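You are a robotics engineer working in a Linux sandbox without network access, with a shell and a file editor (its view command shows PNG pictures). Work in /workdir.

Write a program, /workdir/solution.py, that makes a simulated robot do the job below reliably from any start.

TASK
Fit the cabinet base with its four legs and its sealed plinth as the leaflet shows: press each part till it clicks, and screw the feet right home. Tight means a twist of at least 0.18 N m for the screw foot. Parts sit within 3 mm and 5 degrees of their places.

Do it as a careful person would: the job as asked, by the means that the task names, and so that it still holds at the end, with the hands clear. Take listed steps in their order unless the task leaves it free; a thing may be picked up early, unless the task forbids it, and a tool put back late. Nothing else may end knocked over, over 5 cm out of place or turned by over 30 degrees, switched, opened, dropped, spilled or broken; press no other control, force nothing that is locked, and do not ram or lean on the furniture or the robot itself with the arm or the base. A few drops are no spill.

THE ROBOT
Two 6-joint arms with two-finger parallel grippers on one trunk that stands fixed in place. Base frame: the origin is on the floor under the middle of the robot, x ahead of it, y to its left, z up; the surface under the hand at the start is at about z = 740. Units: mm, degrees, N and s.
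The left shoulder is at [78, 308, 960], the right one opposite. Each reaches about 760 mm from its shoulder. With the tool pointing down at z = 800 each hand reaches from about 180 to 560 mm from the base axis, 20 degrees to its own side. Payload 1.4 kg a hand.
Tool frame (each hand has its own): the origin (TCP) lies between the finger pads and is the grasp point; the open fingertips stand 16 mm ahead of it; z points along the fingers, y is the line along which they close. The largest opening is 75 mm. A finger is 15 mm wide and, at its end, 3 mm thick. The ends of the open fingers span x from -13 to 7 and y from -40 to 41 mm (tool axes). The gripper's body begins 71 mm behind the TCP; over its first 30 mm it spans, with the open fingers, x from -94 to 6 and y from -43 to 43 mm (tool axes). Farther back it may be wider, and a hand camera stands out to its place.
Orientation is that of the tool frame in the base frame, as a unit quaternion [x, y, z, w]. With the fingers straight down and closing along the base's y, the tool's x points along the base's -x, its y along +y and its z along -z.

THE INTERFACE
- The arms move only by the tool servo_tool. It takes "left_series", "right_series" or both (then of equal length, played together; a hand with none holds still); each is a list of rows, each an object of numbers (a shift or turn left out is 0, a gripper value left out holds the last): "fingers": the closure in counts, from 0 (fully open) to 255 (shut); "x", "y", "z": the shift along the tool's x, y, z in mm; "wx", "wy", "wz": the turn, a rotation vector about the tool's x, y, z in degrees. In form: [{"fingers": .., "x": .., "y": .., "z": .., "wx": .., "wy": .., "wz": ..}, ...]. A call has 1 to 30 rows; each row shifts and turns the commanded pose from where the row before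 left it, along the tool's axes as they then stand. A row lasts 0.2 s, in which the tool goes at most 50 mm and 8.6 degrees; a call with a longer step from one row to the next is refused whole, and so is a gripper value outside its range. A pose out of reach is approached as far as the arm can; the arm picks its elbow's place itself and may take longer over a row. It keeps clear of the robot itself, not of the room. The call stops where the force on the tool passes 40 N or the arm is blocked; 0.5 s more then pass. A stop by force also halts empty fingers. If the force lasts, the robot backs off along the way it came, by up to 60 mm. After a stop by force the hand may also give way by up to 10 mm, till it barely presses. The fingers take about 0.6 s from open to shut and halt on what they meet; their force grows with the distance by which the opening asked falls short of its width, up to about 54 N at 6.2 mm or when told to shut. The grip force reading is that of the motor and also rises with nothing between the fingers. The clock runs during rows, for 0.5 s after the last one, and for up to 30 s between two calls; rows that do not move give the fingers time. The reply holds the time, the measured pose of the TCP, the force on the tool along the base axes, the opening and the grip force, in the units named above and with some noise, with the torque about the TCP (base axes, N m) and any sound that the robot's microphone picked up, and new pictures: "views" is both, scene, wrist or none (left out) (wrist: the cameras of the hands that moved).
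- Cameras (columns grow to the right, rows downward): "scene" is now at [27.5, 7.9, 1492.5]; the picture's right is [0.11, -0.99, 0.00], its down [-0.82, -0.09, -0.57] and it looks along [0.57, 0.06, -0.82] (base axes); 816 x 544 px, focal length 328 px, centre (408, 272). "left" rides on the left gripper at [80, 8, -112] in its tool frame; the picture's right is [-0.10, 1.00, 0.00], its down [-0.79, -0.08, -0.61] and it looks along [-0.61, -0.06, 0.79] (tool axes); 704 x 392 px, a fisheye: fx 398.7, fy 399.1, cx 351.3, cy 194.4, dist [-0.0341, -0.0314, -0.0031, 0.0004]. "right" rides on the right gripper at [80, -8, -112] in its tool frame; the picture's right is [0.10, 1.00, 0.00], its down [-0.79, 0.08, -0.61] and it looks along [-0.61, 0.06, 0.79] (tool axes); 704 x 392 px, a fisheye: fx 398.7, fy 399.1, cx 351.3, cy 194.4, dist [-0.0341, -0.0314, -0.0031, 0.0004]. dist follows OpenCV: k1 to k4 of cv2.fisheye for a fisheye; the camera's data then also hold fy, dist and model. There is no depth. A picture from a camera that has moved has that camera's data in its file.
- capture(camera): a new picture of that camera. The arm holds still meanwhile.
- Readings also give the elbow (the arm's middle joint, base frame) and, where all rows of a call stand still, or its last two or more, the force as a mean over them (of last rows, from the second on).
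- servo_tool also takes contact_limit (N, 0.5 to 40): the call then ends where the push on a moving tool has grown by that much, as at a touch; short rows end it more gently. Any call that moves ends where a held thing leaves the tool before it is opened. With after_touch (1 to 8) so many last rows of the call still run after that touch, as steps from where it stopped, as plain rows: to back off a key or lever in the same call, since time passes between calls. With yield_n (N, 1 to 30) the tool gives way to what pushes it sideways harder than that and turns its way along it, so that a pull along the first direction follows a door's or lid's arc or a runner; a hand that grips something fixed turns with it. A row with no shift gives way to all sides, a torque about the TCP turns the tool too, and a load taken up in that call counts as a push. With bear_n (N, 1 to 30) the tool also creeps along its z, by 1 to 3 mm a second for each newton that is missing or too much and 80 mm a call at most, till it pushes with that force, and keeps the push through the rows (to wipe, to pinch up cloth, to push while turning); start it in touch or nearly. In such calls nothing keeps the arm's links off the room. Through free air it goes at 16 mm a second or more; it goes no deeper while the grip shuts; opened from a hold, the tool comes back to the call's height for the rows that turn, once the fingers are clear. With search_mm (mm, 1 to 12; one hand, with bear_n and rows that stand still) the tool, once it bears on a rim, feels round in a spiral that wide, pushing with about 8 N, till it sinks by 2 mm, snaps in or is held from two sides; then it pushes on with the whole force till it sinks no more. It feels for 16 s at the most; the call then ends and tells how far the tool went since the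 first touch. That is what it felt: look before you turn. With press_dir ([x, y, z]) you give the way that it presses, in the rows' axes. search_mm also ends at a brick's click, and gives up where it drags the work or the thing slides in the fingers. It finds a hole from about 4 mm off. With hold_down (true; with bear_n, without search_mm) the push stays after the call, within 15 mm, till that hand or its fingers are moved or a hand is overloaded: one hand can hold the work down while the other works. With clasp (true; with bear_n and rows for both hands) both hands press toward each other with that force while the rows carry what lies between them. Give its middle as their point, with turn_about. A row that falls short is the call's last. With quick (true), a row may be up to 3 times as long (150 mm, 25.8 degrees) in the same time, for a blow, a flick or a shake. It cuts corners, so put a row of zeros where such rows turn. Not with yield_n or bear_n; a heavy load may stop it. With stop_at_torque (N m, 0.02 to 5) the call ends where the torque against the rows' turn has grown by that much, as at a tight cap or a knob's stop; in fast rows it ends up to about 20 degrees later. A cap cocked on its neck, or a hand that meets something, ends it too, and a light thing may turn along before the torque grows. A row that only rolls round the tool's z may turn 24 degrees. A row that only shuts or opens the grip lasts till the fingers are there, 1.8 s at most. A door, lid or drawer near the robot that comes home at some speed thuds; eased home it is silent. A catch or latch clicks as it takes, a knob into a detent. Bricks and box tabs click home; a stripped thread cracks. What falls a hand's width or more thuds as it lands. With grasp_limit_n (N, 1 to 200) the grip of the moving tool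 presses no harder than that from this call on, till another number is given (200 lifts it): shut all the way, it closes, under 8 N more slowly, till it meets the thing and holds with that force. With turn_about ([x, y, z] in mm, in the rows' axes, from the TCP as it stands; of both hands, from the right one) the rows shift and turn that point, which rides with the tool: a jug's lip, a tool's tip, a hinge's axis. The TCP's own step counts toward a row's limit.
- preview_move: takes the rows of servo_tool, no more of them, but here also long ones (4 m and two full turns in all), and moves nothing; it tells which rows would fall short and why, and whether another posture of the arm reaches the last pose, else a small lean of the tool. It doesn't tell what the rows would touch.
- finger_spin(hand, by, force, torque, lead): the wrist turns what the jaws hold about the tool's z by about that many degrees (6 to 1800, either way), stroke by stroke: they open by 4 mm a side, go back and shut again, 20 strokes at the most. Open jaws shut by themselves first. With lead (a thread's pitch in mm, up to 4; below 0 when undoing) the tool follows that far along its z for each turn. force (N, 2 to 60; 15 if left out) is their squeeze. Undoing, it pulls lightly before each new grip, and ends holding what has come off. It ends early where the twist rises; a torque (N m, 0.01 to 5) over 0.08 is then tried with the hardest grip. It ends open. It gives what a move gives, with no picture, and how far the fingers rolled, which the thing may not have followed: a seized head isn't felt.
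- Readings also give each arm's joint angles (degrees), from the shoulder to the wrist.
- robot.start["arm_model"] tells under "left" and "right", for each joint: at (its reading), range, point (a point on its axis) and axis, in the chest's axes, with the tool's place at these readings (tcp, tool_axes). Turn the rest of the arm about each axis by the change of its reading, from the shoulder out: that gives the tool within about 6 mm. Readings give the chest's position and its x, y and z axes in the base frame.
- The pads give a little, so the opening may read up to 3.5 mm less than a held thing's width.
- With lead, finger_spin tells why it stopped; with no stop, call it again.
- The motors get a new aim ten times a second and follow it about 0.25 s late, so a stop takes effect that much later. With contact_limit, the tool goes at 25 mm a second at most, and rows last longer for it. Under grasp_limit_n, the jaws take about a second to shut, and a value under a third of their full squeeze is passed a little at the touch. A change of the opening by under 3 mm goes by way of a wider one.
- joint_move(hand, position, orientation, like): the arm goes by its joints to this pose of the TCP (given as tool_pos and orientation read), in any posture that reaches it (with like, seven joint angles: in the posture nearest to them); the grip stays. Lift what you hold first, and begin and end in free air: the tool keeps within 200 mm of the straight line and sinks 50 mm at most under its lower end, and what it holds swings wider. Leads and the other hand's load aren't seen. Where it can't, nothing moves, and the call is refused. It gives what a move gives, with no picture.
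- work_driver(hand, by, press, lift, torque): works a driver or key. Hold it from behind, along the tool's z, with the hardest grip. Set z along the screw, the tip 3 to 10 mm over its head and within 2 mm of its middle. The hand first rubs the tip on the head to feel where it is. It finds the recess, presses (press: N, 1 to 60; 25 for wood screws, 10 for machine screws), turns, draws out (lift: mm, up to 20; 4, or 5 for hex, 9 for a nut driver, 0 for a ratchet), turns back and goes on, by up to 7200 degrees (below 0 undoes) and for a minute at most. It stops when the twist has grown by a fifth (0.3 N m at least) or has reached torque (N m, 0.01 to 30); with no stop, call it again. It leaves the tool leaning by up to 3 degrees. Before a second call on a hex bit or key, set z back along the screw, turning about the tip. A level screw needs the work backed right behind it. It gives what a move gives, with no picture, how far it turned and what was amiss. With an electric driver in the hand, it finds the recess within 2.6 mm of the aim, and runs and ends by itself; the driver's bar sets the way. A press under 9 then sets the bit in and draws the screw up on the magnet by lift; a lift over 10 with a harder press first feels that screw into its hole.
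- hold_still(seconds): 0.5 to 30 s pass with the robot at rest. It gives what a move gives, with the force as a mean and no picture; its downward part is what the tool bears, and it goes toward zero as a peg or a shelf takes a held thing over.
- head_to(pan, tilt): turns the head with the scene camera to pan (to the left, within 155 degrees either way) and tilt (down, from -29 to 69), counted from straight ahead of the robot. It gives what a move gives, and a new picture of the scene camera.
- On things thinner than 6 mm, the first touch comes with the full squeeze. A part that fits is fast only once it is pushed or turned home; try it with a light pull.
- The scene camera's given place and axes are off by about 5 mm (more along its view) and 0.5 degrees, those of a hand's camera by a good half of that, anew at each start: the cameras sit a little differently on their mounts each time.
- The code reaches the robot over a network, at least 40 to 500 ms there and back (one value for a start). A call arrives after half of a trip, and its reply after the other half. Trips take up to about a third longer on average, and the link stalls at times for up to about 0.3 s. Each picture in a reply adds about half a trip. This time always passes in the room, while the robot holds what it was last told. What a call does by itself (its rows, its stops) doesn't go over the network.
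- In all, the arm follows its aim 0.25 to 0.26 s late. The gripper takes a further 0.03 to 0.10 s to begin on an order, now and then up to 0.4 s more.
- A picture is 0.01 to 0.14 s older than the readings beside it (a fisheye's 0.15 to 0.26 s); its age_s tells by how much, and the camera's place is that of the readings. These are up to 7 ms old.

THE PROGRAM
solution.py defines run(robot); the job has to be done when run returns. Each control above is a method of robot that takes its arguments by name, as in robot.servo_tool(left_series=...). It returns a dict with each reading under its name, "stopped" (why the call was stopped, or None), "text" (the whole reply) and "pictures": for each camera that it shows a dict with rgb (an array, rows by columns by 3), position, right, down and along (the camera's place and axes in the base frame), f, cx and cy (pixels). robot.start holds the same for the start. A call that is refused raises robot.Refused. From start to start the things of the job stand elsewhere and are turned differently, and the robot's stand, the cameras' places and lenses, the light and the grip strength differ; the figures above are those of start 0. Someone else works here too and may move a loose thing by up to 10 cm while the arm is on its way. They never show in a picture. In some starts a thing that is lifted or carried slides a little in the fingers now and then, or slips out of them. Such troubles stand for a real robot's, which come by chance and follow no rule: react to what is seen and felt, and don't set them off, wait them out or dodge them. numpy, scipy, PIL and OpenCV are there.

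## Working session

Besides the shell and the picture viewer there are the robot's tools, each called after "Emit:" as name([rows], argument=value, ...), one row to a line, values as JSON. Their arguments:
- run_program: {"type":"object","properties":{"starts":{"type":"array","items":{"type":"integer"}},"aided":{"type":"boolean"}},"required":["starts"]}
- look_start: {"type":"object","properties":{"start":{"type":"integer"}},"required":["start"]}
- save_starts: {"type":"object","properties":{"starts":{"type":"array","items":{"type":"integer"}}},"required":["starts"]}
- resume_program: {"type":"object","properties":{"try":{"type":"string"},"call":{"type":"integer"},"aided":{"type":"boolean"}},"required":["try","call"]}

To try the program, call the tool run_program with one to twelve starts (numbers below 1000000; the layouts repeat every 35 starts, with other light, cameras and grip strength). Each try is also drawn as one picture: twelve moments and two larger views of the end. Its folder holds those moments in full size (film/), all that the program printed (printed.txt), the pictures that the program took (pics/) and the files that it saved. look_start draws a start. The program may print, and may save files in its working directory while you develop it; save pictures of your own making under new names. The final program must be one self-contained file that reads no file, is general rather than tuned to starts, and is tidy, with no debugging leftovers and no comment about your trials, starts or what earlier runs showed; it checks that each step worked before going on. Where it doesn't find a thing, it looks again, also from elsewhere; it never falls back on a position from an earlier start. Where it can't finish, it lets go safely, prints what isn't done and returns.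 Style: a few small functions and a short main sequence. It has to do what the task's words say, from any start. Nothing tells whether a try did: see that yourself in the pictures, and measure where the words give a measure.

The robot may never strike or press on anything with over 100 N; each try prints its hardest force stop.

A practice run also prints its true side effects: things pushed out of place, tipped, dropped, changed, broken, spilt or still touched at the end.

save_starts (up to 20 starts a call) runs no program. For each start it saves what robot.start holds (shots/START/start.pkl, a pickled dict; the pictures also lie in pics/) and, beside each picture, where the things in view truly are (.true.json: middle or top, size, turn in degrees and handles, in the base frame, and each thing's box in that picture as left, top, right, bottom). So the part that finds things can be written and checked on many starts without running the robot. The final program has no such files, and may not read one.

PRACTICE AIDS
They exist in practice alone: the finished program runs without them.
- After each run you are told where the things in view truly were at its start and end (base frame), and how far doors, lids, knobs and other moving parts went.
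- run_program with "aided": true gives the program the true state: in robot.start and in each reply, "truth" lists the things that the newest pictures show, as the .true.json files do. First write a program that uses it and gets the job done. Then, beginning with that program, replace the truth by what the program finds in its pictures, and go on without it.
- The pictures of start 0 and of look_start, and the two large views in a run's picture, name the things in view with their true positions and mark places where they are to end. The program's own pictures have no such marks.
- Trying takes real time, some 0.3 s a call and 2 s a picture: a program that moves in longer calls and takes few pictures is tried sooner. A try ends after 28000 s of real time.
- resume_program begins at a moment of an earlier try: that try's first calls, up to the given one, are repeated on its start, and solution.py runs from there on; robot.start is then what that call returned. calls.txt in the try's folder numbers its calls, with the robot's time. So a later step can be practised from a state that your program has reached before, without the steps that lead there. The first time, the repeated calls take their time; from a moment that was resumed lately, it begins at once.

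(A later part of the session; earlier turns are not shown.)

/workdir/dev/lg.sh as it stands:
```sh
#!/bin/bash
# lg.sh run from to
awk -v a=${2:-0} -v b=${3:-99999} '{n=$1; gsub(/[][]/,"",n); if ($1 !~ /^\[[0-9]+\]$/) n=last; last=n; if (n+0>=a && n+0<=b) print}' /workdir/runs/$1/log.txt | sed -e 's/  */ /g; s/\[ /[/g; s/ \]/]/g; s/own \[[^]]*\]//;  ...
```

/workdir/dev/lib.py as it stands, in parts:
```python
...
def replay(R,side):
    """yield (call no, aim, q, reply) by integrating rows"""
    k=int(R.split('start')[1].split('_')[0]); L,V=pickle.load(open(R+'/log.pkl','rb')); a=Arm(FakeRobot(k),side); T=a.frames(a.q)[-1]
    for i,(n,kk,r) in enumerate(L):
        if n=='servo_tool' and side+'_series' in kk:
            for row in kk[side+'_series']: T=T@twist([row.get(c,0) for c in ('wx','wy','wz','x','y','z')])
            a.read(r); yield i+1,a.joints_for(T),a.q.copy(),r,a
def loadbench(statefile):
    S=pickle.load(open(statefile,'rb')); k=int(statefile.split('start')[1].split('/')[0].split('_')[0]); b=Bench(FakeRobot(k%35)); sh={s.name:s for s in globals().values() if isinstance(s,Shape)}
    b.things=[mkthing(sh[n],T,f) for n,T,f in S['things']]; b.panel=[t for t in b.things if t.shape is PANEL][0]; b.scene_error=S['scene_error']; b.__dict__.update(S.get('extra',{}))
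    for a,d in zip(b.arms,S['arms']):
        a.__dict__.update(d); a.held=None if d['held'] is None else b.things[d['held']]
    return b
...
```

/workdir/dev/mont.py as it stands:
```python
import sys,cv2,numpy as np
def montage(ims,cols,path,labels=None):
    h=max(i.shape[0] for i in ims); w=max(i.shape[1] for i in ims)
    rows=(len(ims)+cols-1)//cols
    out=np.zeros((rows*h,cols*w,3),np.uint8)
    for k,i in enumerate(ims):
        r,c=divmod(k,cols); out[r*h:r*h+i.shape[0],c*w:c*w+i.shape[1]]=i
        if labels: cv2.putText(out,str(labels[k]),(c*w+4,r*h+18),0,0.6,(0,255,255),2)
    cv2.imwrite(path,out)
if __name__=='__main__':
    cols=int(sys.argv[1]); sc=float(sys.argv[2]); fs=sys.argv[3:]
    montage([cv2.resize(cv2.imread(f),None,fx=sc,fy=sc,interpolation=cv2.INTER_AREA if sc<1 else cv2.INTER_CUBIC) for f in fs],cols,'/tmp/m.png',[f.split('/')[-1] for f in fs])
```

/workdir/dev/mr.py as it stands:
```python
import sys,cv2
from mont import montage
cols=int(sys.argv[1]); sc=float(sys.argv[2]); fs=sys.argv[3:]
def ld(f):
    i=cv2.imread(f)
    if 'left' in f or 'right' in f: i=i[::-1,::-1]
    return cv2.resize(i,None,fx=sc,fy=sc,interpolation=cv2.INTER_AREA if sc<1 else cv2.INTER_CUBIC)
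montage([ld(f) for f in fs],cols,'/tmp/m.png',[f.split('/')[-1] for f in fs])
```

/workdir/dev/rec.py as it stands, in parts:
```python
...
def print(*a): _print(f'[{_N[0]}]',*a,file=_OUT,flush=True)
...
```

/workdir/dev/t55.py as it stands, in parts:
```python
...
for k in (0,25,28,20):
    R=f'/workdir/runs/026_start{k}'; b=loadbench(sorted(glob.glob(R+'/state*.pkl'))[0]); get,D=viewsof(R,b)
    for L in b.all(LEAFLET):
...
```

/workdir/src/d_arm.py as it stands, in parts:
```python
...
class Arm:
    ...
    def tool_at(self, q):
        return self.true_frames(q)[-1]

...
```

```bash
cd /workdir; cat src/e_bench.py src/f_calibrate.py; for k in 1 3 30 31 21; do echo "== $k"; W=200 dev/lg.sh 027_start$k 0 110 | grep -i "calib\|err\|scene" | head -8; done
```

```text
# ---------------------------------------------------------------- the bench: keeping clear

READY = np.array([0, 0, 15, 65, 0, 0.0])    # a posture with the hand high above the bench
STRETCHED = np.array([-180, -180, -55, -180, -70, -180])   # no route goes below these joint angles
CHANCE = np.random.default_rng(0)


class Bench:
    """The arms and what is known of the things around them."""

    def __init__(self, robot):
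        self.robot = robot
        self.arms = [Arm(robot, "left"), Arm(robot, "right")]
        self.things = [Thing(STAND, np.eye(4))]
        self.panel = None
        self.table, self.bare = None, None    # the table's corners, and the points of it that lie bare
        self.scene_error = np.eye(4)
        self.lost_at = TABLE * Z + 400 * X    # where a thing was last missed
        self.searched = False                 # whether it has been looked for since

    def other(self, arm):
        return self.arms[arm is self.arms[0]]

    def all(self, *shapes):
        return [thing for thing in self.things if thing.shape in shapes]

    def around(self, thing):
        """The other things that may hide some of this one."""
        return [other for other in self.things
                if other is not thing and apart(other.T, thing.T) < other.shape.radius + thing.shape.radius + 100]

    def lose(self, thing):
        self.things.remove(thing)
        self.lost_at, self.searched = thing.at, False
        return Setback(f"the {thing.shape.name} is not where it was")

    def clearance(self, balls, ignore=()):
        """For each set of balls, the gap to the table and to the things on it."""
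        balls = np.array(balls)
        gaps = np.minimum(balls[..., 2] - TABLE, BODY.distance(balls[..., :3])) - balls[..., 3]
        for thing in self.things:
            if thing in ignore or any(thing is arm.held for arm in self.arms):
                continue
            near = norm(balls[..., :3] - thing.at, axis=-1) < thing.shape.radius + 70
            if near.any():
                gap = thing.shape.distance(carry(inv(thing.T), balls[near][:, :3])) - balls[near][:, 3]
                gaps[near] = np.minimum(gaps[near], gap)
        return gaps.min(-1)

    def move_panel(self, T):
        change = T @ inv(self.panel.T)
        for thing in self.things:
            if thing.seat is not None:
                thing.T = change @ thing.T

    def scene(self):
        view = View(self.robot.capture(camera="scene")["pictures"]["scene"])
        view.T = view.T @ self.scene_error
        for arm in self.arms:
            arm.hide_in(view)
        view.hide(STAND.points, 4)
        return view


def gap_between(some, others):
    return (norm(some[..., None, :3] - others[:, :3], axis=-1) - some[..., 3:] - others[:, 3]).min((-1, -2))


def loaded_balls(arm, q, opening):
    """The arm's balls, with those of the thing that it holds."""
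    balls = arm.balls(q, opening)
    if arm.held is None:
        return balls
    points = arm.held.shape.points
    points = carry(arm.tool_at(q) @ arm.grip, points[::max(3, len(points) // 150)])
    return np.vstack([balls, np.c_[points, np.full(len(points), 2)]])


def joint_path(start, goal, step):
    count = int(np.max(abs(goal - start) * [1.4, 1.4, 1, 0.8, 0.7, 0.6]) / step) + 2
    share = np.arange(1, count + 1) / count
    return list(start + np.outer(share - np.sin(2 * np.pi * share) / 9, goal - start))


def ways_up(arm, q):
    """This posture and some above it."""
    T = arm.tool_at(q)
    inward = unit((arm.base - T[:3, 3]) * [1, 1, 0])
    raised = [arm.joints_for(shift(up * Z + back * inward) @ T, 1)
              for up, back in ((50, 0), (50, 30), (110, 0), (110, 50), (160, 100))]
    ready = [np.r_[q[0], READY[1:5], q[5]], np.r_[q[0], -20, 25, 50, 0, q[5]]]
    return [q] + [posture for posture in raised if posture is not None] + ready


def ways_round(arm, start, goal):
    """Some random postures on the first half of a way."""
    postures = start + np.outer(CHANCE.uniform(0, 0.6, 10), goal - start) + CHANCE.normal(0, 14, (10, 6))
    return list(np.clip(postures - [0, 10, 0, 0, 0, 0], np.maximum(arm.limits[0] + 4, STRETCHED), arm.limits[1] - 4))


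def route(bench, arm, goal, opening):
    """A short route by way of two postures that keeps clear of everything."""
    other = bench.other(arm)
    other_balls = loaded_balls(other, other.q, other.width)[::-2]

    def gaps(path):
        balls = np.array([loaded_balls(arm, q, opening) for q in path])
        return np.minimum(bench.clearance(balls), gap_between(balls[:, ::-2], other_balls))

    def wanted_gap(q):
        T = arm.tool_at(q)
        return min(18, *(gap - 3 + apart(T, end) / 9 for end, gap in ends))

    def clear(a, b):
        path = joint_path(a, b, 3)
        return all((gaps(part) > [wanted_gap(q) for q in part]).all() for part in (path[::-5], path))

    ends = list(zip((arm.tool_at(arm.q), arm.tool_at(goal)), gaps([arm.q, goal])))
    exits, entries, new_exits, new_entries = [], [], ways_up(arm, arm.q), ways_up(arm, goal)
    for _ in range(12):
        new_exits = [q for q in new_exits if len(exits) < 12 and clear(arm.q, q)]
        new_entries = [q for q in new_entries if len(entries) < 20 and clear(goal, q)]
        entries += new_entries
        routes = [[arm.q, a, b, goal] for a, b in [*product(new_exits, entries), *product(exits, new_entries)]]
        for stops in sorted(routes, key=lambda stops: norm(np.diff(stops, axis=0), axis=1).sum()):
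            if clear(*stops[1:3]):
                return stops
        exits += new_exits
        new_exits, new_entries = ways_round(arm, arm.q, goal), ways_round(arm, goal, arm.q)
    raise Setback(f"no clear route for the {arm.side} arm")


def travel(bench, arm, goal, opening=None):
    """Takes the arm through free air to these joint angles."""
    stops = route(bench, arm, goal, max(arm.width, opening or 0))
    step, arm.watching = 4.5 if arm.held else 7, False
    arm.follow([q for a, b in zip(stops, stops[1:]) if a is not b for q in joint_path(a, b, step)], opening)


def park(bench, arm):
    goal = READY + [75 * arm.outward, 0, 0, 0, 0, 0]
    if abs(goal - arm.q).max() > 5:
        travel(bench, arm, goal)


def vantages(bench, arm, point, distances, gap=30):
    """Postures in free air from which the hand's camera looks at a point."""
    other = bench.other(arm)
    other_balls, postures = loaded_balls(other, other.q, other.width), []
    for yaw, pitch, lean, distance in product(range(-150, 151, 30), (-15, 5, 25), (-25, 0, 25), distances):
        T = shift(point) @ downward(yaw, pitch) @ turn(X * lean)
        q = arm.joints_for(T @ shift(distance * np.array([0.42, 0, -0.9]) - arm.mount[:3, 3]), 6)
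        if q is not None and arm.tool_at(q)[2, 3] > TABLE + 125:
            balls = arm.balls(q, OPEN)
            if min(bench.clearance(balls), gap_between(balls, other_balls)) > gap:
                postures.append(q)
    return postures


# ---------------------------------------------------------------- calibration on the panel

CELL = 2.0   # mm a pixel of a plan view
CELLS = np.dstack(np.meshgrid(np.arange(1800 / CELL), np.arange(850 / CELL)))


def plan_points(cells, height):
    cells = np.asarray(cells, float)
    return np.stack([100 + CELL * cells[..., 1], CELL * cells[..., 0] - 900, 0 * cells[..., 0] + height], -1)


def plan_view(view, image, height):
    """An image of the scene as a map of the level plane at this height."""
    return sample(image, view.project(plan_points(CELLS, height)))


def patches(mask, least):
    """The pixels of each connected patch of a mask, the largest first."""
    count, labels, stats, _ = cv2.connectedComponentsWithStats(np.uint8(mask))
    order = sorted(range(1, count), key=lambda k: -stats[k, 4])
    return [np.argwhere(labels == k)[:, ::-1] for k in order if stats[k, 4] >= least]


def box_around(cells, height):
    """The pose (x along its length), length and width of the least rectangle round a patch."""
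    a, b, c, _ = plan_points(cv2.boxPoints(cv2.minAreaRect(np.float32(cells))), height)
    short, long = sorted((a - b, c - b), key=norm)
    return aligned((a + c) / 2, Z, np.cross(Z, long)), norm(long), norm(short)


def find_panel(view):
    """The panel's pose in a scene picture, found by what shows of its blue stripe."""
    red, _, blue = np.moveaxis(plan_view(view, view.rgb, TABLE + 18), 2, 0)
    stripes = [box_around(cells, TABLE + 18) for cells in patches((blue > 1.5 * red) & (blue > 80), 150)]
    poses = [T @ turn(Z * angle) @ shift((x, -124, 0)) for T, length, width in stripes if length < 330 and width < 35
             for angle in (0, 180) for x in range(-120, 121, 20) if abs(x) < 170 - length / 2]
    poses = sorted((slide(view, PANEL, T, 7, 1.5) for T in poses), key=lambda guess: guess[0])[-6:]
    fits = [fit([view], PANEL, T, (0.6, 0.6, 5, 20, 20, 10), (6, 4, 3, 2)) for _, T in poses]
    return best_fit(fits).T if fits and best_fit(fits).support > 0.4 else None


def calibration_views(bench, arm):
    """Pictures of the panel from postures that differ as much as they can."""
    options = [q for q in vantages(bench, arm, bench.panel.at, (310, 370, 440), 45) if arm.tool_at(q)[2, 3] > 900]
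    if len(options) < 10:
        raise Setback("the panel is out of reach")
    chosen = [options[len(options) // 2]]
    while len(chosen) < 10:
        chosen.append(max(options, key=lambda q: norm((q - chosen) * [1, 1, 1, 1, 1, 0.5], axis=1).min()))
    views = []
    for q in sorted(chosen, key=lambda q: q[5]):
        travel(bench, arm, q, OPEN)
        views.append(arm.look())
    park(bench, arm)
    return views


def find_fingers(arm, views):
    """Corrects the camera's mount by where the open fingers appear."""
    marks = []
    for side in (-1, 1):
        for a, b, out, step in [((6, 2.9, 13), (6, 6.8, -9), Y, 1.5), ((6, 10.85, -20), (6, 20.1, -42), Y, 3),
                                ((-8.5, 0, 13), (-34.5, 0, -25), -Y, 3), ((6, 0.3, 15.2), (6, 1.8, 15.2), Z, 0.3)]:
            mirror, gap = np.array([1, side, 1]), Y * OPEN / 2
            marks.append(line_edge((a + gap) * mirror, (b + gap) * mirror, out * mirror, step, 1))
    fingers = Shape("fingers", boxes=[(-7, 6, -40, 40, -50, 16)], marks=np.vstack(marks))
    mean = copy(views[0])
    mean.raw, mean.free, mean.T = np.mean([view.raw for view in views], 0), np.ones_like(mean.free), arm.mount
    found = fit([mean], fingers, slide(mean, fingers, np.eye(4), 24, 2)[1], (0.2, 0.2, 0.2, 3, 3, 3),
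                (12, 8, 5, 3, 2, 2), prior=np.eye(4))
    if found.support < 0.5:
        raise Setback(f"the {arm.side} camera does not show the fingers")
    arm.mount = inv(found.T) @ arm.mount


def adjust(bench, sightings):
    """Fits both arms' errors and the panel's place to the sightings (arm, view, fit) of the panel."""
    spread = np.r_[0.7, 6, 6, np.tile(np.r_[0.5, 0.7, 1.2, 3, 3, 3, 0.01, 0.1, 0.15, 0.25, 0.3, 0.3,
                                            0.5, 0.8, 0.01, 7, 5, 4, [0.3] * 3, [0.5] * 3], 2)]
    start, x = bench.panel.T, np.r_[0, 0, 0, np.ravel([arm.errors for arm in bench.arms])]
    scatter = np.diag([0.1, 0.1, 0.1, 0.5, 0.5, 0.5]) ** 2
    scales = [np.linalg.cholesky(inv(2 * inv(found.information) + scatter)).T for _, _, found in sightings]

    def misses(x):
        bench.panel.T = start @ twist([0, 0, x[0], x[1], x[2], 0])
        bench.arms[0].errors, bench.arms[1].errors = x[3:].reshape(2, 4, 6)
        return np.array([scale @ untwist(inv(arm.camera_at(view.q) @ inv(view.T) @ found.T) @ bench.panel.T)
                         for scale, (arm, view, found) in zip(scales, sightings)])

    for tolerance in (100, 20, 6, 4, 4):
        miss = misses(x)
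        slope = np.array([(misses(x + step) - miss).ravel() / 0.01 for step in 0.01 * np.eye(len(x))])
        weight = np.repeat(1 / (1 + (norm(miss, axis=1) / tolerance) ** 2), 6)
        x = x - solve(slope * weight @ slope.T + np.diag(spread ** -2.0),
                      slope @ (weight * miss.ravel()) + x / spread ** 2)
    return norm(misses(x), axis=1)


def calibrate(bench, scene):
    """Calibrates both arms, their cameras and the scene camera on the panel."""
    seen, sightings, wide = bench.panel.T, [], (8, 8, 8, 40, 40, 40)
    bench.panel.T = level(seen, TABLE + 18)
    for arm in bench.arms:
        views = calibration_views(bench, arm)
        find_fingers(arm, views)
        for view in views:
            arm.register(view, OPEN)
            guesses = [slide(view, PANEL, seen @ turn(Z * angle), 72, 4)[1] for angle in (-5, 0, 5)]
            fits = [fit([view], PANEL, guess, wide, (20, 14, 10, 6, 3, 2)) for guess in guesses]
            sightings.append((arm, view, max(fits, key=lambda found: found.support)))
    adjust(bench, [sighting for sighting in sightings if sighting[2].support > 0.55])
    sightings = [(arm, arm.register(view, OPEN), fit([view], PANEL, bench.panel.T, wide)) for arm, view, _ in sightings]
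    misses = adjust(bench, sightings)
    print('calib', misses, untwist(bench.panel.T))  #DBG
    if np.median(misses.reshape(2, -1), 1).max() > 5:
        raise Setback("the arms could not be calibrated on the panel")
    bench.scene_error = inv(scene.T) @ bench.panel.T @ inv(seen) @ scene.T


== 1
[48] calib [0.6 1. 1.1 1.2 1.6 0.9 1. 1.2 0.6 0.9 1. 0.9 1. 1.4 1.3 1.6 1.2 1.6 2.3 0.6] [-0. -0. -90.2 325.1 -53.2 758.]
== 3
[48] calib [0.6 1.3 1.2 1.2 1. 1.5 0.9 1.3 0.8 1.4 2.1 1.6 1.2 1.3 1.4 1.3 1.7 1.5 1.4 0.8] [0. 0. -87.9 319.5 -51.9 758.]
== 30
[48] calib [1.5 1.1 1.1 1.1 1.6 0.9 1.5 0.9 1.2 1.7 2.3 1.2 2.9 1.7 1.5 2.1 1.3 1.3 1.3 2.1] [0. 0. -89.1 425.3 -264.4 758.]
== 31
[48] calib [0.9 0.8 1.4 1.1 1.4 1.9 0.9 0.9 1.3 0.9 1.2 0.9 3. 2.1 2.5 0.9 1.4 1.5 1.1 1.5] [0. 0. -88.6 418.5 -10. 758.]
== 21
[48] calib [1.2 1.4 1. 0.8 1.3 1.7 0.9 1.3 1.1 1.8 1.5 0.9 1.1 1.9 1.6 1.4 2. 1.7 1.2 0.8] [-0. -0. -91.3 396.5 -64.6 758.]
```

```bash
cd /workdir; cat > dev/t60.py <<'E'
from lib import *
import re
for k in sys.argv[2:]:
    R=f'/workdir/runs/{sys.argv[1]}_start{k}'; out=[]
    for l in open(R+'/log.txt'):
        m=re.match(r'\[(\d+)\]\s+panel (moved )?([\d.]+) (\d+ )?\[(.*)\]',l)
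        if m:
            d=np.array(m[5].split(),float)
            if norm(d[3:])>6 or float(m[3])<0.55: out.append(f"{m[1]}{'S' if m[2] else ''}:{float(m[3]):.2f}({d[3]:.0f},{d[4]:.0f},{d[5]:.0f})")
    print(k,' '.join(out))
E
cd dev; python3 t60.py 027 25 28 21 31 23 27 30 34 19 3 1; grep -n "panel moved" -B14 -A3 ../src/g_survey.py
```

```text
25 127S:0.84(4,6,0)
28 
21 885:0.46(4,-2,-1)
31 813:0.78(5,6,2) 814:0.61(-6,-7,-2) 844:0.42(1,-6,-2)
23 240:0.00(0,0,0) 243:0.00(0,0,0)
27 
30 261:0.00(-0,0,0) 264:0.00(-0,0,0) 267:0.00(-0,0,0) 275:0.00(-0,0,0) 281:0.00(-0,0,0) 284:0.00(-0,0,0) 290:0.00(-0,0,0) 296:0.00(-0,0,0) 299:0.00(-0,0,0) 302:0.00(-0,0,0) 305:0.00(-0,0,0) 345S:0.68(22,0,0) 357:0.28(1,1,-0) 369S:0.75(-22,-0,-0)
34 213:0.00(-0,0,0) 215:0.00(-0,0,0) 217:0.00(-0,0,0)
19 
3 798S:0.59(29,-2,1) 879:0.47(-4,0,-1) 900:0.54(-2,-1,0) 910:0.48(-1,0,-1) 928:0.27(0,1,1) 938:0.27(-0,1,1) 948:0.27(-0,1,1) 958:0.28(0,1,1) 968:0.27(-0,1,1)
1 649S:0.58(30,-0,-0) 652:0.35(-1,1,1) 656S:0.72(-30,0,0) 743S:0.73(-1,-18,0) 748:0.19(-0,-5,-0) 752S:0.67(0,18,0)
333-    def gone(thing):
334-        points = carry(thing.T, 0.7 * thing.shape.points)
335-        return (scene.sees(points).all() and sample(COLOURS[thing.shape](bench, scene), scene.project(points)).mean() < 0.2
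336-                and unscreened(scene.T[:3, 3], points, bench.around(thing)).mean() > 0.6)
337-
338-    return [thing for thing in bench.all(*COLOURS) if thing.seat is None and gone(thing)]
339-
340-
341-def take_stock(bench, shape):
342-    """Checks that the panel and the loose parts are where they were, and finds those that are not."""
343-    scene = bench.scene()
344-    poses = [level(T, TABLE + 18) for T in (bench.panel.T, find_panel(scene)) if T is not None]
345-    seen = best_fit(fit([scene], PANEL, T, (0.3, 0.3, 2, 3, 3, 1), (3, 2)) for T in poses)
346-    if seen.support > 0.55 and abs(carry(seen.T, HOLES) - carry(bench.panel.T, HOLES)).max() > 5:
347:        print('panel moved', seen.support, untwist(inv(bench.panel.T) @ seen.T))  #DBG
348-        bench.move_panel(seen.T)
349-    for thing in missing(bench, scene) and missing(bench, overview(bench)):
350-        print('gone', thing.shape.name, thing.at)  #DBG
```

```bash
cd /workdir; W=130 dev/lg.sh 027_start30 250 275 | grep -v "wind\|\['run"; cd runs;  python3 ../dev/mr.py 3 0.8 027_start30/d025[89]_t.jpg 027_start30/d0261_t.jpg 027_start30/d0261_h0.jpg 027_start23/d0240_t.jpg 027_start34/d0213_t.jpg
```

```text
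[250] == t 550.3 cpu 105 home 6
[250] choose leg tube [[70, 78], [39, 32]] [1, 9] [12, 16] (0, 1)
[250] plan leg tube right [-115. 45.] pitch 60 [-7.8 0. 28.5] 32
[252] pick leg tube right [551.1 -735.6 778.2] 0 0.82 [-0.4 0.8 -0. -2. 1.6 0.3]
[256] grip 30.9 [0. 0.3 0.3 0.8 -0.5 -0.4]
[258] inhand 0.77 [-0.2 -0.8 0. -0.4 0.2 0.7] 30.9
[261] panel 0.0 0 [0. -0. -0. -0. 0. 0.]
[261] inhand 0.7 [0.1 0.1 0. -0. 0.1 0.] 30.9
[262] poised [0.4 -1.6 0.5] rot [-0.1 -0.1 0.] F [0.8 0.2 1.1] [([477, -151, 825], -58, 1)]
[264] panel 0.0 0 [0. -0. -0. -0. 0. 0.]
[264] inhand 0.66 [0. 0.4 0. -0.1 0. -0.] 30.9
[264] poised [-0.6 -1. -0.3] rot [-0.1 0.4 0.2] F [0.5 0.4 1.] [([477, -151, 824], -58, 1)]
[265] poised [-1.5 -0.4 -0.4] rot [0.1 0.3 0.] F [-0.6 0. 0.3] [([475, -150, 824], -58, 1)]
[267] panel 0.0 0 [0. -0. -0. -0. 0. 0.]
[267] inhand 0.66 [0.1 0. 0. -0. 0. -0.] 30.9
[267] poised [0.4 -0.2 0.3] rot [-0. 0.2 -0.1] F [0.1 -0.1 0.6] [([477, -150, 825], -58, 1)]
[268] dip 0 [-0.4 0.1 15.9] rot [0.1 -0.1 -0.] F [-2.4 -0.9 4.5] 
[269] bear 0 [-1.1 0.7 14.9] rot [0.1 -0.1 0.1] F [-3.6 -1.3 6.6] 
[271] watch [-43.6 29.8 -19.4 53.3 -8.1 18.2] 2397456.006270058 [5.3 -8. 2.9]
[275] panel 0.0 0 [0. -0. -0. -0. 0. 0.][ WARN:0@0.009] global loadsave.cpp:275 findDecoder imread_('027_start30/d025[89]_t.jpg'): can't open/read file: check file path/integrity
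Traceback (most recent call last):
  File "/workdir/runs/../dev/mr.py", line 8, in <module>
    montage([ld(f) for f in fs],cols,'/tmp/m.png',[f.split('/')[-1] for f in fs])
             ~~^^^
  File "/workdir/runs/../dev/mr.py", line 7, in ld
    return cv2.resize(i,None,fx=sc,fy=sc,interpolation=cv2.INTER_AREA if sc<1 else cv2.INTER_CUBIC)
           ~~~~~~~~~~^^^^^^^^^^^^^^^^^^^^^^^^^^^^^^^^^^^^^^^^^^^^^^^^^^^^^^^^^^^^^^^^^^^^^^^^^^^^^^
cv2.error: OpenCV(4.12.0) /io/opencv/modules/imgproc/src/resize.cpp:4208: error: (-215:Assertion failed) !ssize.empty() in function 'resize'
```

View /tmp/m.png

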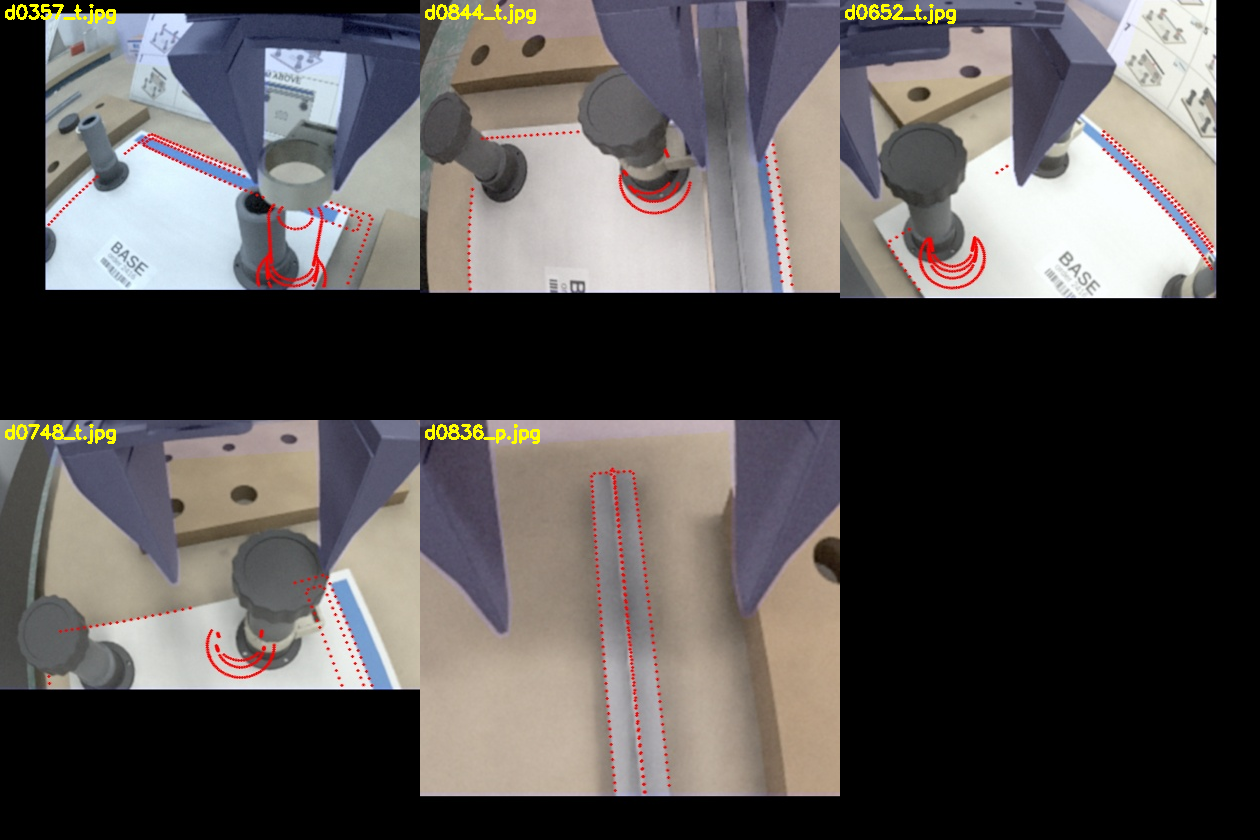

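```bash
cd /workdir; sed -i 's/fs=sys.argv\[3:\]/import os; fs=[f for f in sys.argv[3:] if os.path.exists(f)]/' dev/mr.py; for a in "28 895 901" "34 799 955" "31 844 878"; do set -- $a; echo "== $1"; W=140 dev/lg.sh 027_start$1 $2 $3 | grep -v "wind\|\['run\|== t\|>>"; done; cd runs;  python3 ../dev/mr.py 4 0.75 027_start28/d0899_p.jpg 027_start28/d0921_p.jpg 027_start34/d0[89]*_p.jpg
```

```text
== 28
[895] looked left 2 96 4 [0. 0.]
[896] long sealing strip 0.49 [-0. -0.4 -1.2 420.6 408.2 728.4]
[897] choose sealing strip [[97]] [31] [42] (0,)
[897] plan sealing strip left [0. 93.3] pitch 20 [-83.1 0. 9.5] 20
[899] pick sealing strip left [420.6 408.2 748.5] 0 0.6 [0. 0. 0.3 2.1 -3.2 -0.9]
[900] Setback: the left arm was stopped in row 8 (left hand): the force on the tool passed its limit at 40 N (the readings are from after th
== 34
[799] looked left 2 84 4 [0. 0.]
[800] long sealing strip 0.58 [0.8 0. 12.1 382.2 357.4 735.4]
[801] choose sealing strip [[166]] [29] [51] (0,)
[801] plan sealing strip left [0. 93.3] pitch 40 [-5.8 0. 7.9] 20
[803] pick sealing strip left [382.2 357.4 747.8] 1 0.42 [-0.1 0.1 -0.1 0.1 -4.1 -0.3]
[809] grip 31.6 [0.5 -0.6 0. -3. -2.5 -1.]
[809] Setback: the sealing strip is not where it was
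[826] looked left 2 84 4 [0. 0.]
[827] long sealing strip 0.55 [0.9 0.1 12. 387.9 356.9 737.9]
[828] choose sealing strip [[166]] [28] [51] (0,)
[828] plan sealing strip left [0. 93.3] pitch 40 [-5.8 0. 7.9] 20
[830] pick sealing strip left [387.9 356.9 747.8] 1 0.54 [0.1 0.1 0. -0. -4.4 0.2]
[831] Setback: the left arm was stopped in row 7 (left hand): the force on the tool passed its limit at 40 N (the readings are from after th
[848] looked left 2 84 4 [0. 0.]
[849] long sealing strip 0.56 [0.8 0. 12. 386.2 356.6 734.6]
[850] choose sealing strip [[166]] [28] [51] (0,)
[850] plan sealing strip left [0. 93.3] pitch 40 [-5.8 0. 7.9] 20
[852] pick sealing strip left [386.2 356.6 747.7] 1 0.18 [0. -0.1 -0.7 1.2 0.2 0.7]
[852] Setback: the sealing strip is not where it was
[869] looked left 2 84 4 [0. 0.]
[870] long sealing strip 0.56 [0.9 0.3 12.1 383.6 357.8 739.3]
[871] choose sealing strip [[164]] [30] [51] (0,)
[871] plan sealing strip left [0. 93.3] pitch 40 [-5.8 0. 7.9] 20
[873] pick sealing strip left [383.6 357.8 748.2] 1 0.18 [0. -0. 0.1 -0.3 -0.7 0.1]
[873] Setback: the sealing strip is not where it was
[890] looked left 2 84 4 [0. 0.]
[891] long sealing strip 0.56 [1. -0.1 11.9 388. 356.8 737.7]
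[892] choose sealing strip [[164]] [29] [51] (0,)
[892] plan sealing strip left [0. 93.3] pitch 40 [-5.8 0. 7.9] 20
[894] pick sealing strip left [388. 356.8 748.2] 1 0.51 [-0. 0.2 0.1 0. -4.4 -0.3]
[895] Setback: the left arm was stopped in row 7 (left hand): the force on the tool passed its limit at 40 N (the readings are from after th
[912] looked left 2 84 4 [0. 0.]
[913] long sealing strip 0.59 [0.9 0.1 12. 386.5 356.7 734.9]
[914] choose sealing strip [[166]] [28] [51] (0,)
[914] plan sealing strip left [0. 93.3] pitch 40 [-5.8 0. 7.9] 20
[916] pick sealing strip left [386.5 356.7 747.7] 1 0.14 [0. -0. -0.1 -0. 0.1 -0.1]
[916] Setback: the sealing strip is not where it was
[933] looked left 2 84 4 [0. 0.]
[934] long sealing strip 0.59 [0.8 0.1 12. 385.6 356.2 734.9]
[935] choose sealing strip [[166]] [28] [51] (0,)
[935] plan sealing strip left [0. 93.3] pitch 40 [-5.8 0. 7.9] 20
[937] pick sealing strip left [385.6 356.2 747.7] 1 0.55 [0.1 -0.1 0. 2. -4.2 1.]
[943] grip 19.4 [1.1 -0.9 0.2 -5.9 -5.2 3.2]
[944] Setback: the sealing strip sits badly in the fingers
[955] Not done: sealing strip
[955] real 3024.19592833519 cpu 212.954519904 pics 198
== 31
[844] panel 0.42 165 [-0. 0.4 -0. 1.4 -6.4 -2.4]
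[844] Setback: the panel is not where it was
[866] looked left 2 67 3 [0.6 1.]
[867] long sealing strip 0.03 [0. -0.1 8.7 395.7 100.1 745.1]
[876] looked left 2 67 4 [0. 0.]
[877] long sealing strip 0.01 [-0. 0.2 12.9 468.3 102.3 741.4]
[878] Setback: no sealing strip is to be seen
```

View /tmp/m.png

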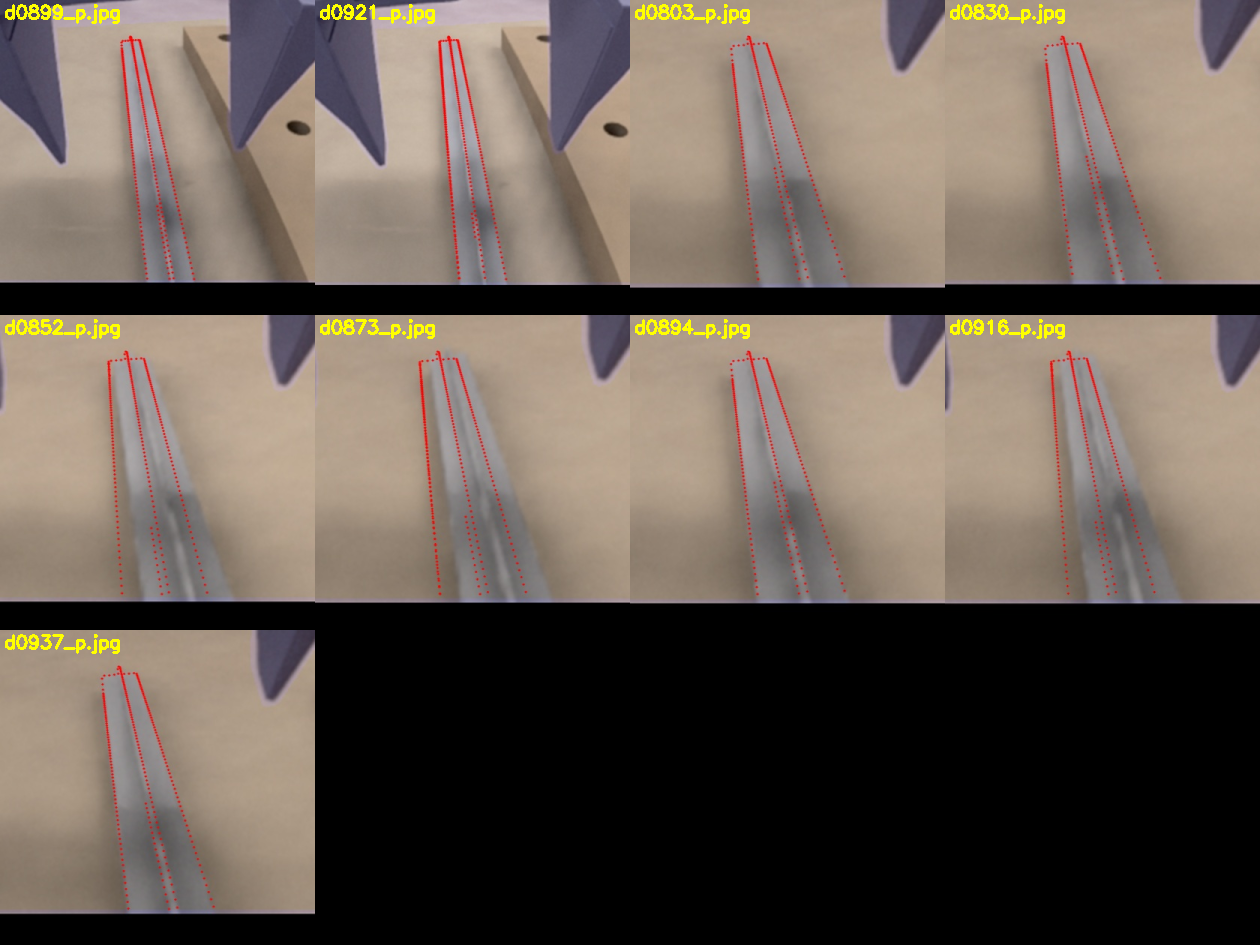

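```bash
cd /workdir/dev; cat > t61.py <<'E'
from lib import *
np.set_printoptions(precision=1)
R,side,a0,a1='/workdir/runs/'+sys.argv[1],sys.argv[2],int(sys.argv[3]),int(sys.argv[4])
b=loadbench(sorted(glob.glob(R+'/state*.pkl'))[1]); A=b.arms[side=='right']
print(A.limits)
for n,aim,q,r,a in replay(R,side):
    if a0<=n<=a1: print(n,'q',q,'tool',A.tool_at(q)[:3,3],'F',r[side+'_force'],'w',a.width,(r['stopped'] or '')[:30])
E
python3 t61.py 027_start28 left 898 901; python3 t61.py 027_start28 left 920 925;  python3 t61.py 027_start34 left 802 809; python3 t61.py 027_start34 left 829 832
```

```text
[[-173.  -88.  -88.  -88.  -88. -118.]
 [ 148.  118.   85.   88.   88.  118.]]
898 q [23.  12.5 43.5 13.3 -8.8 25.9] tool [336.8 409.  806.6] F [-0.1, -0.2, 0.4] w 75.2 
900 q [22.  21.8 46.3  0.9 -8.2 24.3] tool [340.3 405.3 758.9] F [-0.8, 0.3, 1.0] w 40.0 stopped in row 8 (left hand): 
901 q [22.  21.8 46.3  0.9 -8.2 24.3] tool [340.3 405.3 758.9] F [-0.8, 0.6, 2.0] w 40.0 
[[-173.  -88.  -88.  -88.  -88. -118.]
 [ 148.  118.   85.   88.   88.  118.]]
920 q [22.4 12.5 43.6 13.3 -8.7 25.1] tool [336.9 405.6 805.9] F [0.0, 0.0, 0.9] w 75.2 
922 q [21.8 22.2 45.7  1.5 -8.1 24.3] tool [341.5 405.2 758.6] F [-0.6, 0.6, 2.3] w 40.0 
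923 q [21.8 22.2 45.8  1.1 -7.7 24. ] tool [342.1 406.3 758.5] F [-0.7, 1.2, 1.2] w 19.6 
924 q [21.8 22.2 45.8  1.1 -7.7 24. ] tool [342.1 406.3 758.5] F [-1.0, 0.4, 3.8] w 19.6 
925 q [21.6 13.2 43.5 11.8 -7.5 23.6] tool [342.5 405.7 804.1] F [0.9, -0.5, -1.7] w 19.6 
[[-173.  -88.  -88.  -88.  -88. -118.]
 [ 148.  118.   85.   88.   88.  118.]]
802 q [  7.6   9.1  59.  -16.3   4.8  -6. ] tool [372.8 354.6 803. ] F [-0.6, 1.1, 1.3] w 74.8 
804 q [  6.5  22.3  61.  -32.4   5.4  -6.7] tool [376.8 350.5 757.5] F [-4.0, 0.4, 9.4] w 39.6 
805 q [  7.   22.3  60.8 -32.1   4.8  -5.9] tool [377.4 351.9 757.8] F [-8.2, -0.8, 10.6] w 39.6 
806 q [  7.2  22.4  60.8 -32.1   4.7  -6.3] tool [377.  352.7 757.2] F [-8.4, -2.1, 12.7] w 39.8 
807 q [  7.   22.4  60.8 -32.1   4.7  -6.5] tool [377.2 351.7 757.3] F [-9.1, -0.6, 16.1] w 39.6 
808 q [  7.   22.6  60.8 -32.9   4.7  -6.6] tool [379.3 351.8 757.7] F [0.7, -0.7, -1.8] w 31.6 stopped in row 1 (left hand): 
809 q [  6.9  22.6  60.8 -32.9   4.8  -6.6] tool [379.4 351.  757.8] F [-0.1, 0.6, -0.5] w 31.6 
[[-173.  -88.  -88.  -88.  -88. -118.]
 [ 148.  118.   85.   88.   88.  118.]]
829 q [  7.1  10.1  58.  -16.4   5.2  -6.2] tool [378.3 353.5 802.8] F [-0.4, -1.0, 1.2] w 74.8 
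831 q [  6.3  22.4  59.1 -29.6   5.5  -6.5] tool [381.1 349.9 758.2] F [1.0, 0.7, 0.3] w 39.6 stopped in row 7 (left hand): 
832 q [  6.3  22.4  59.1 -29.6   5.5  -6.5] tool [381.1 349.9 758.2] F [-0.4, 0.4, 0.6] w 39.6 
```

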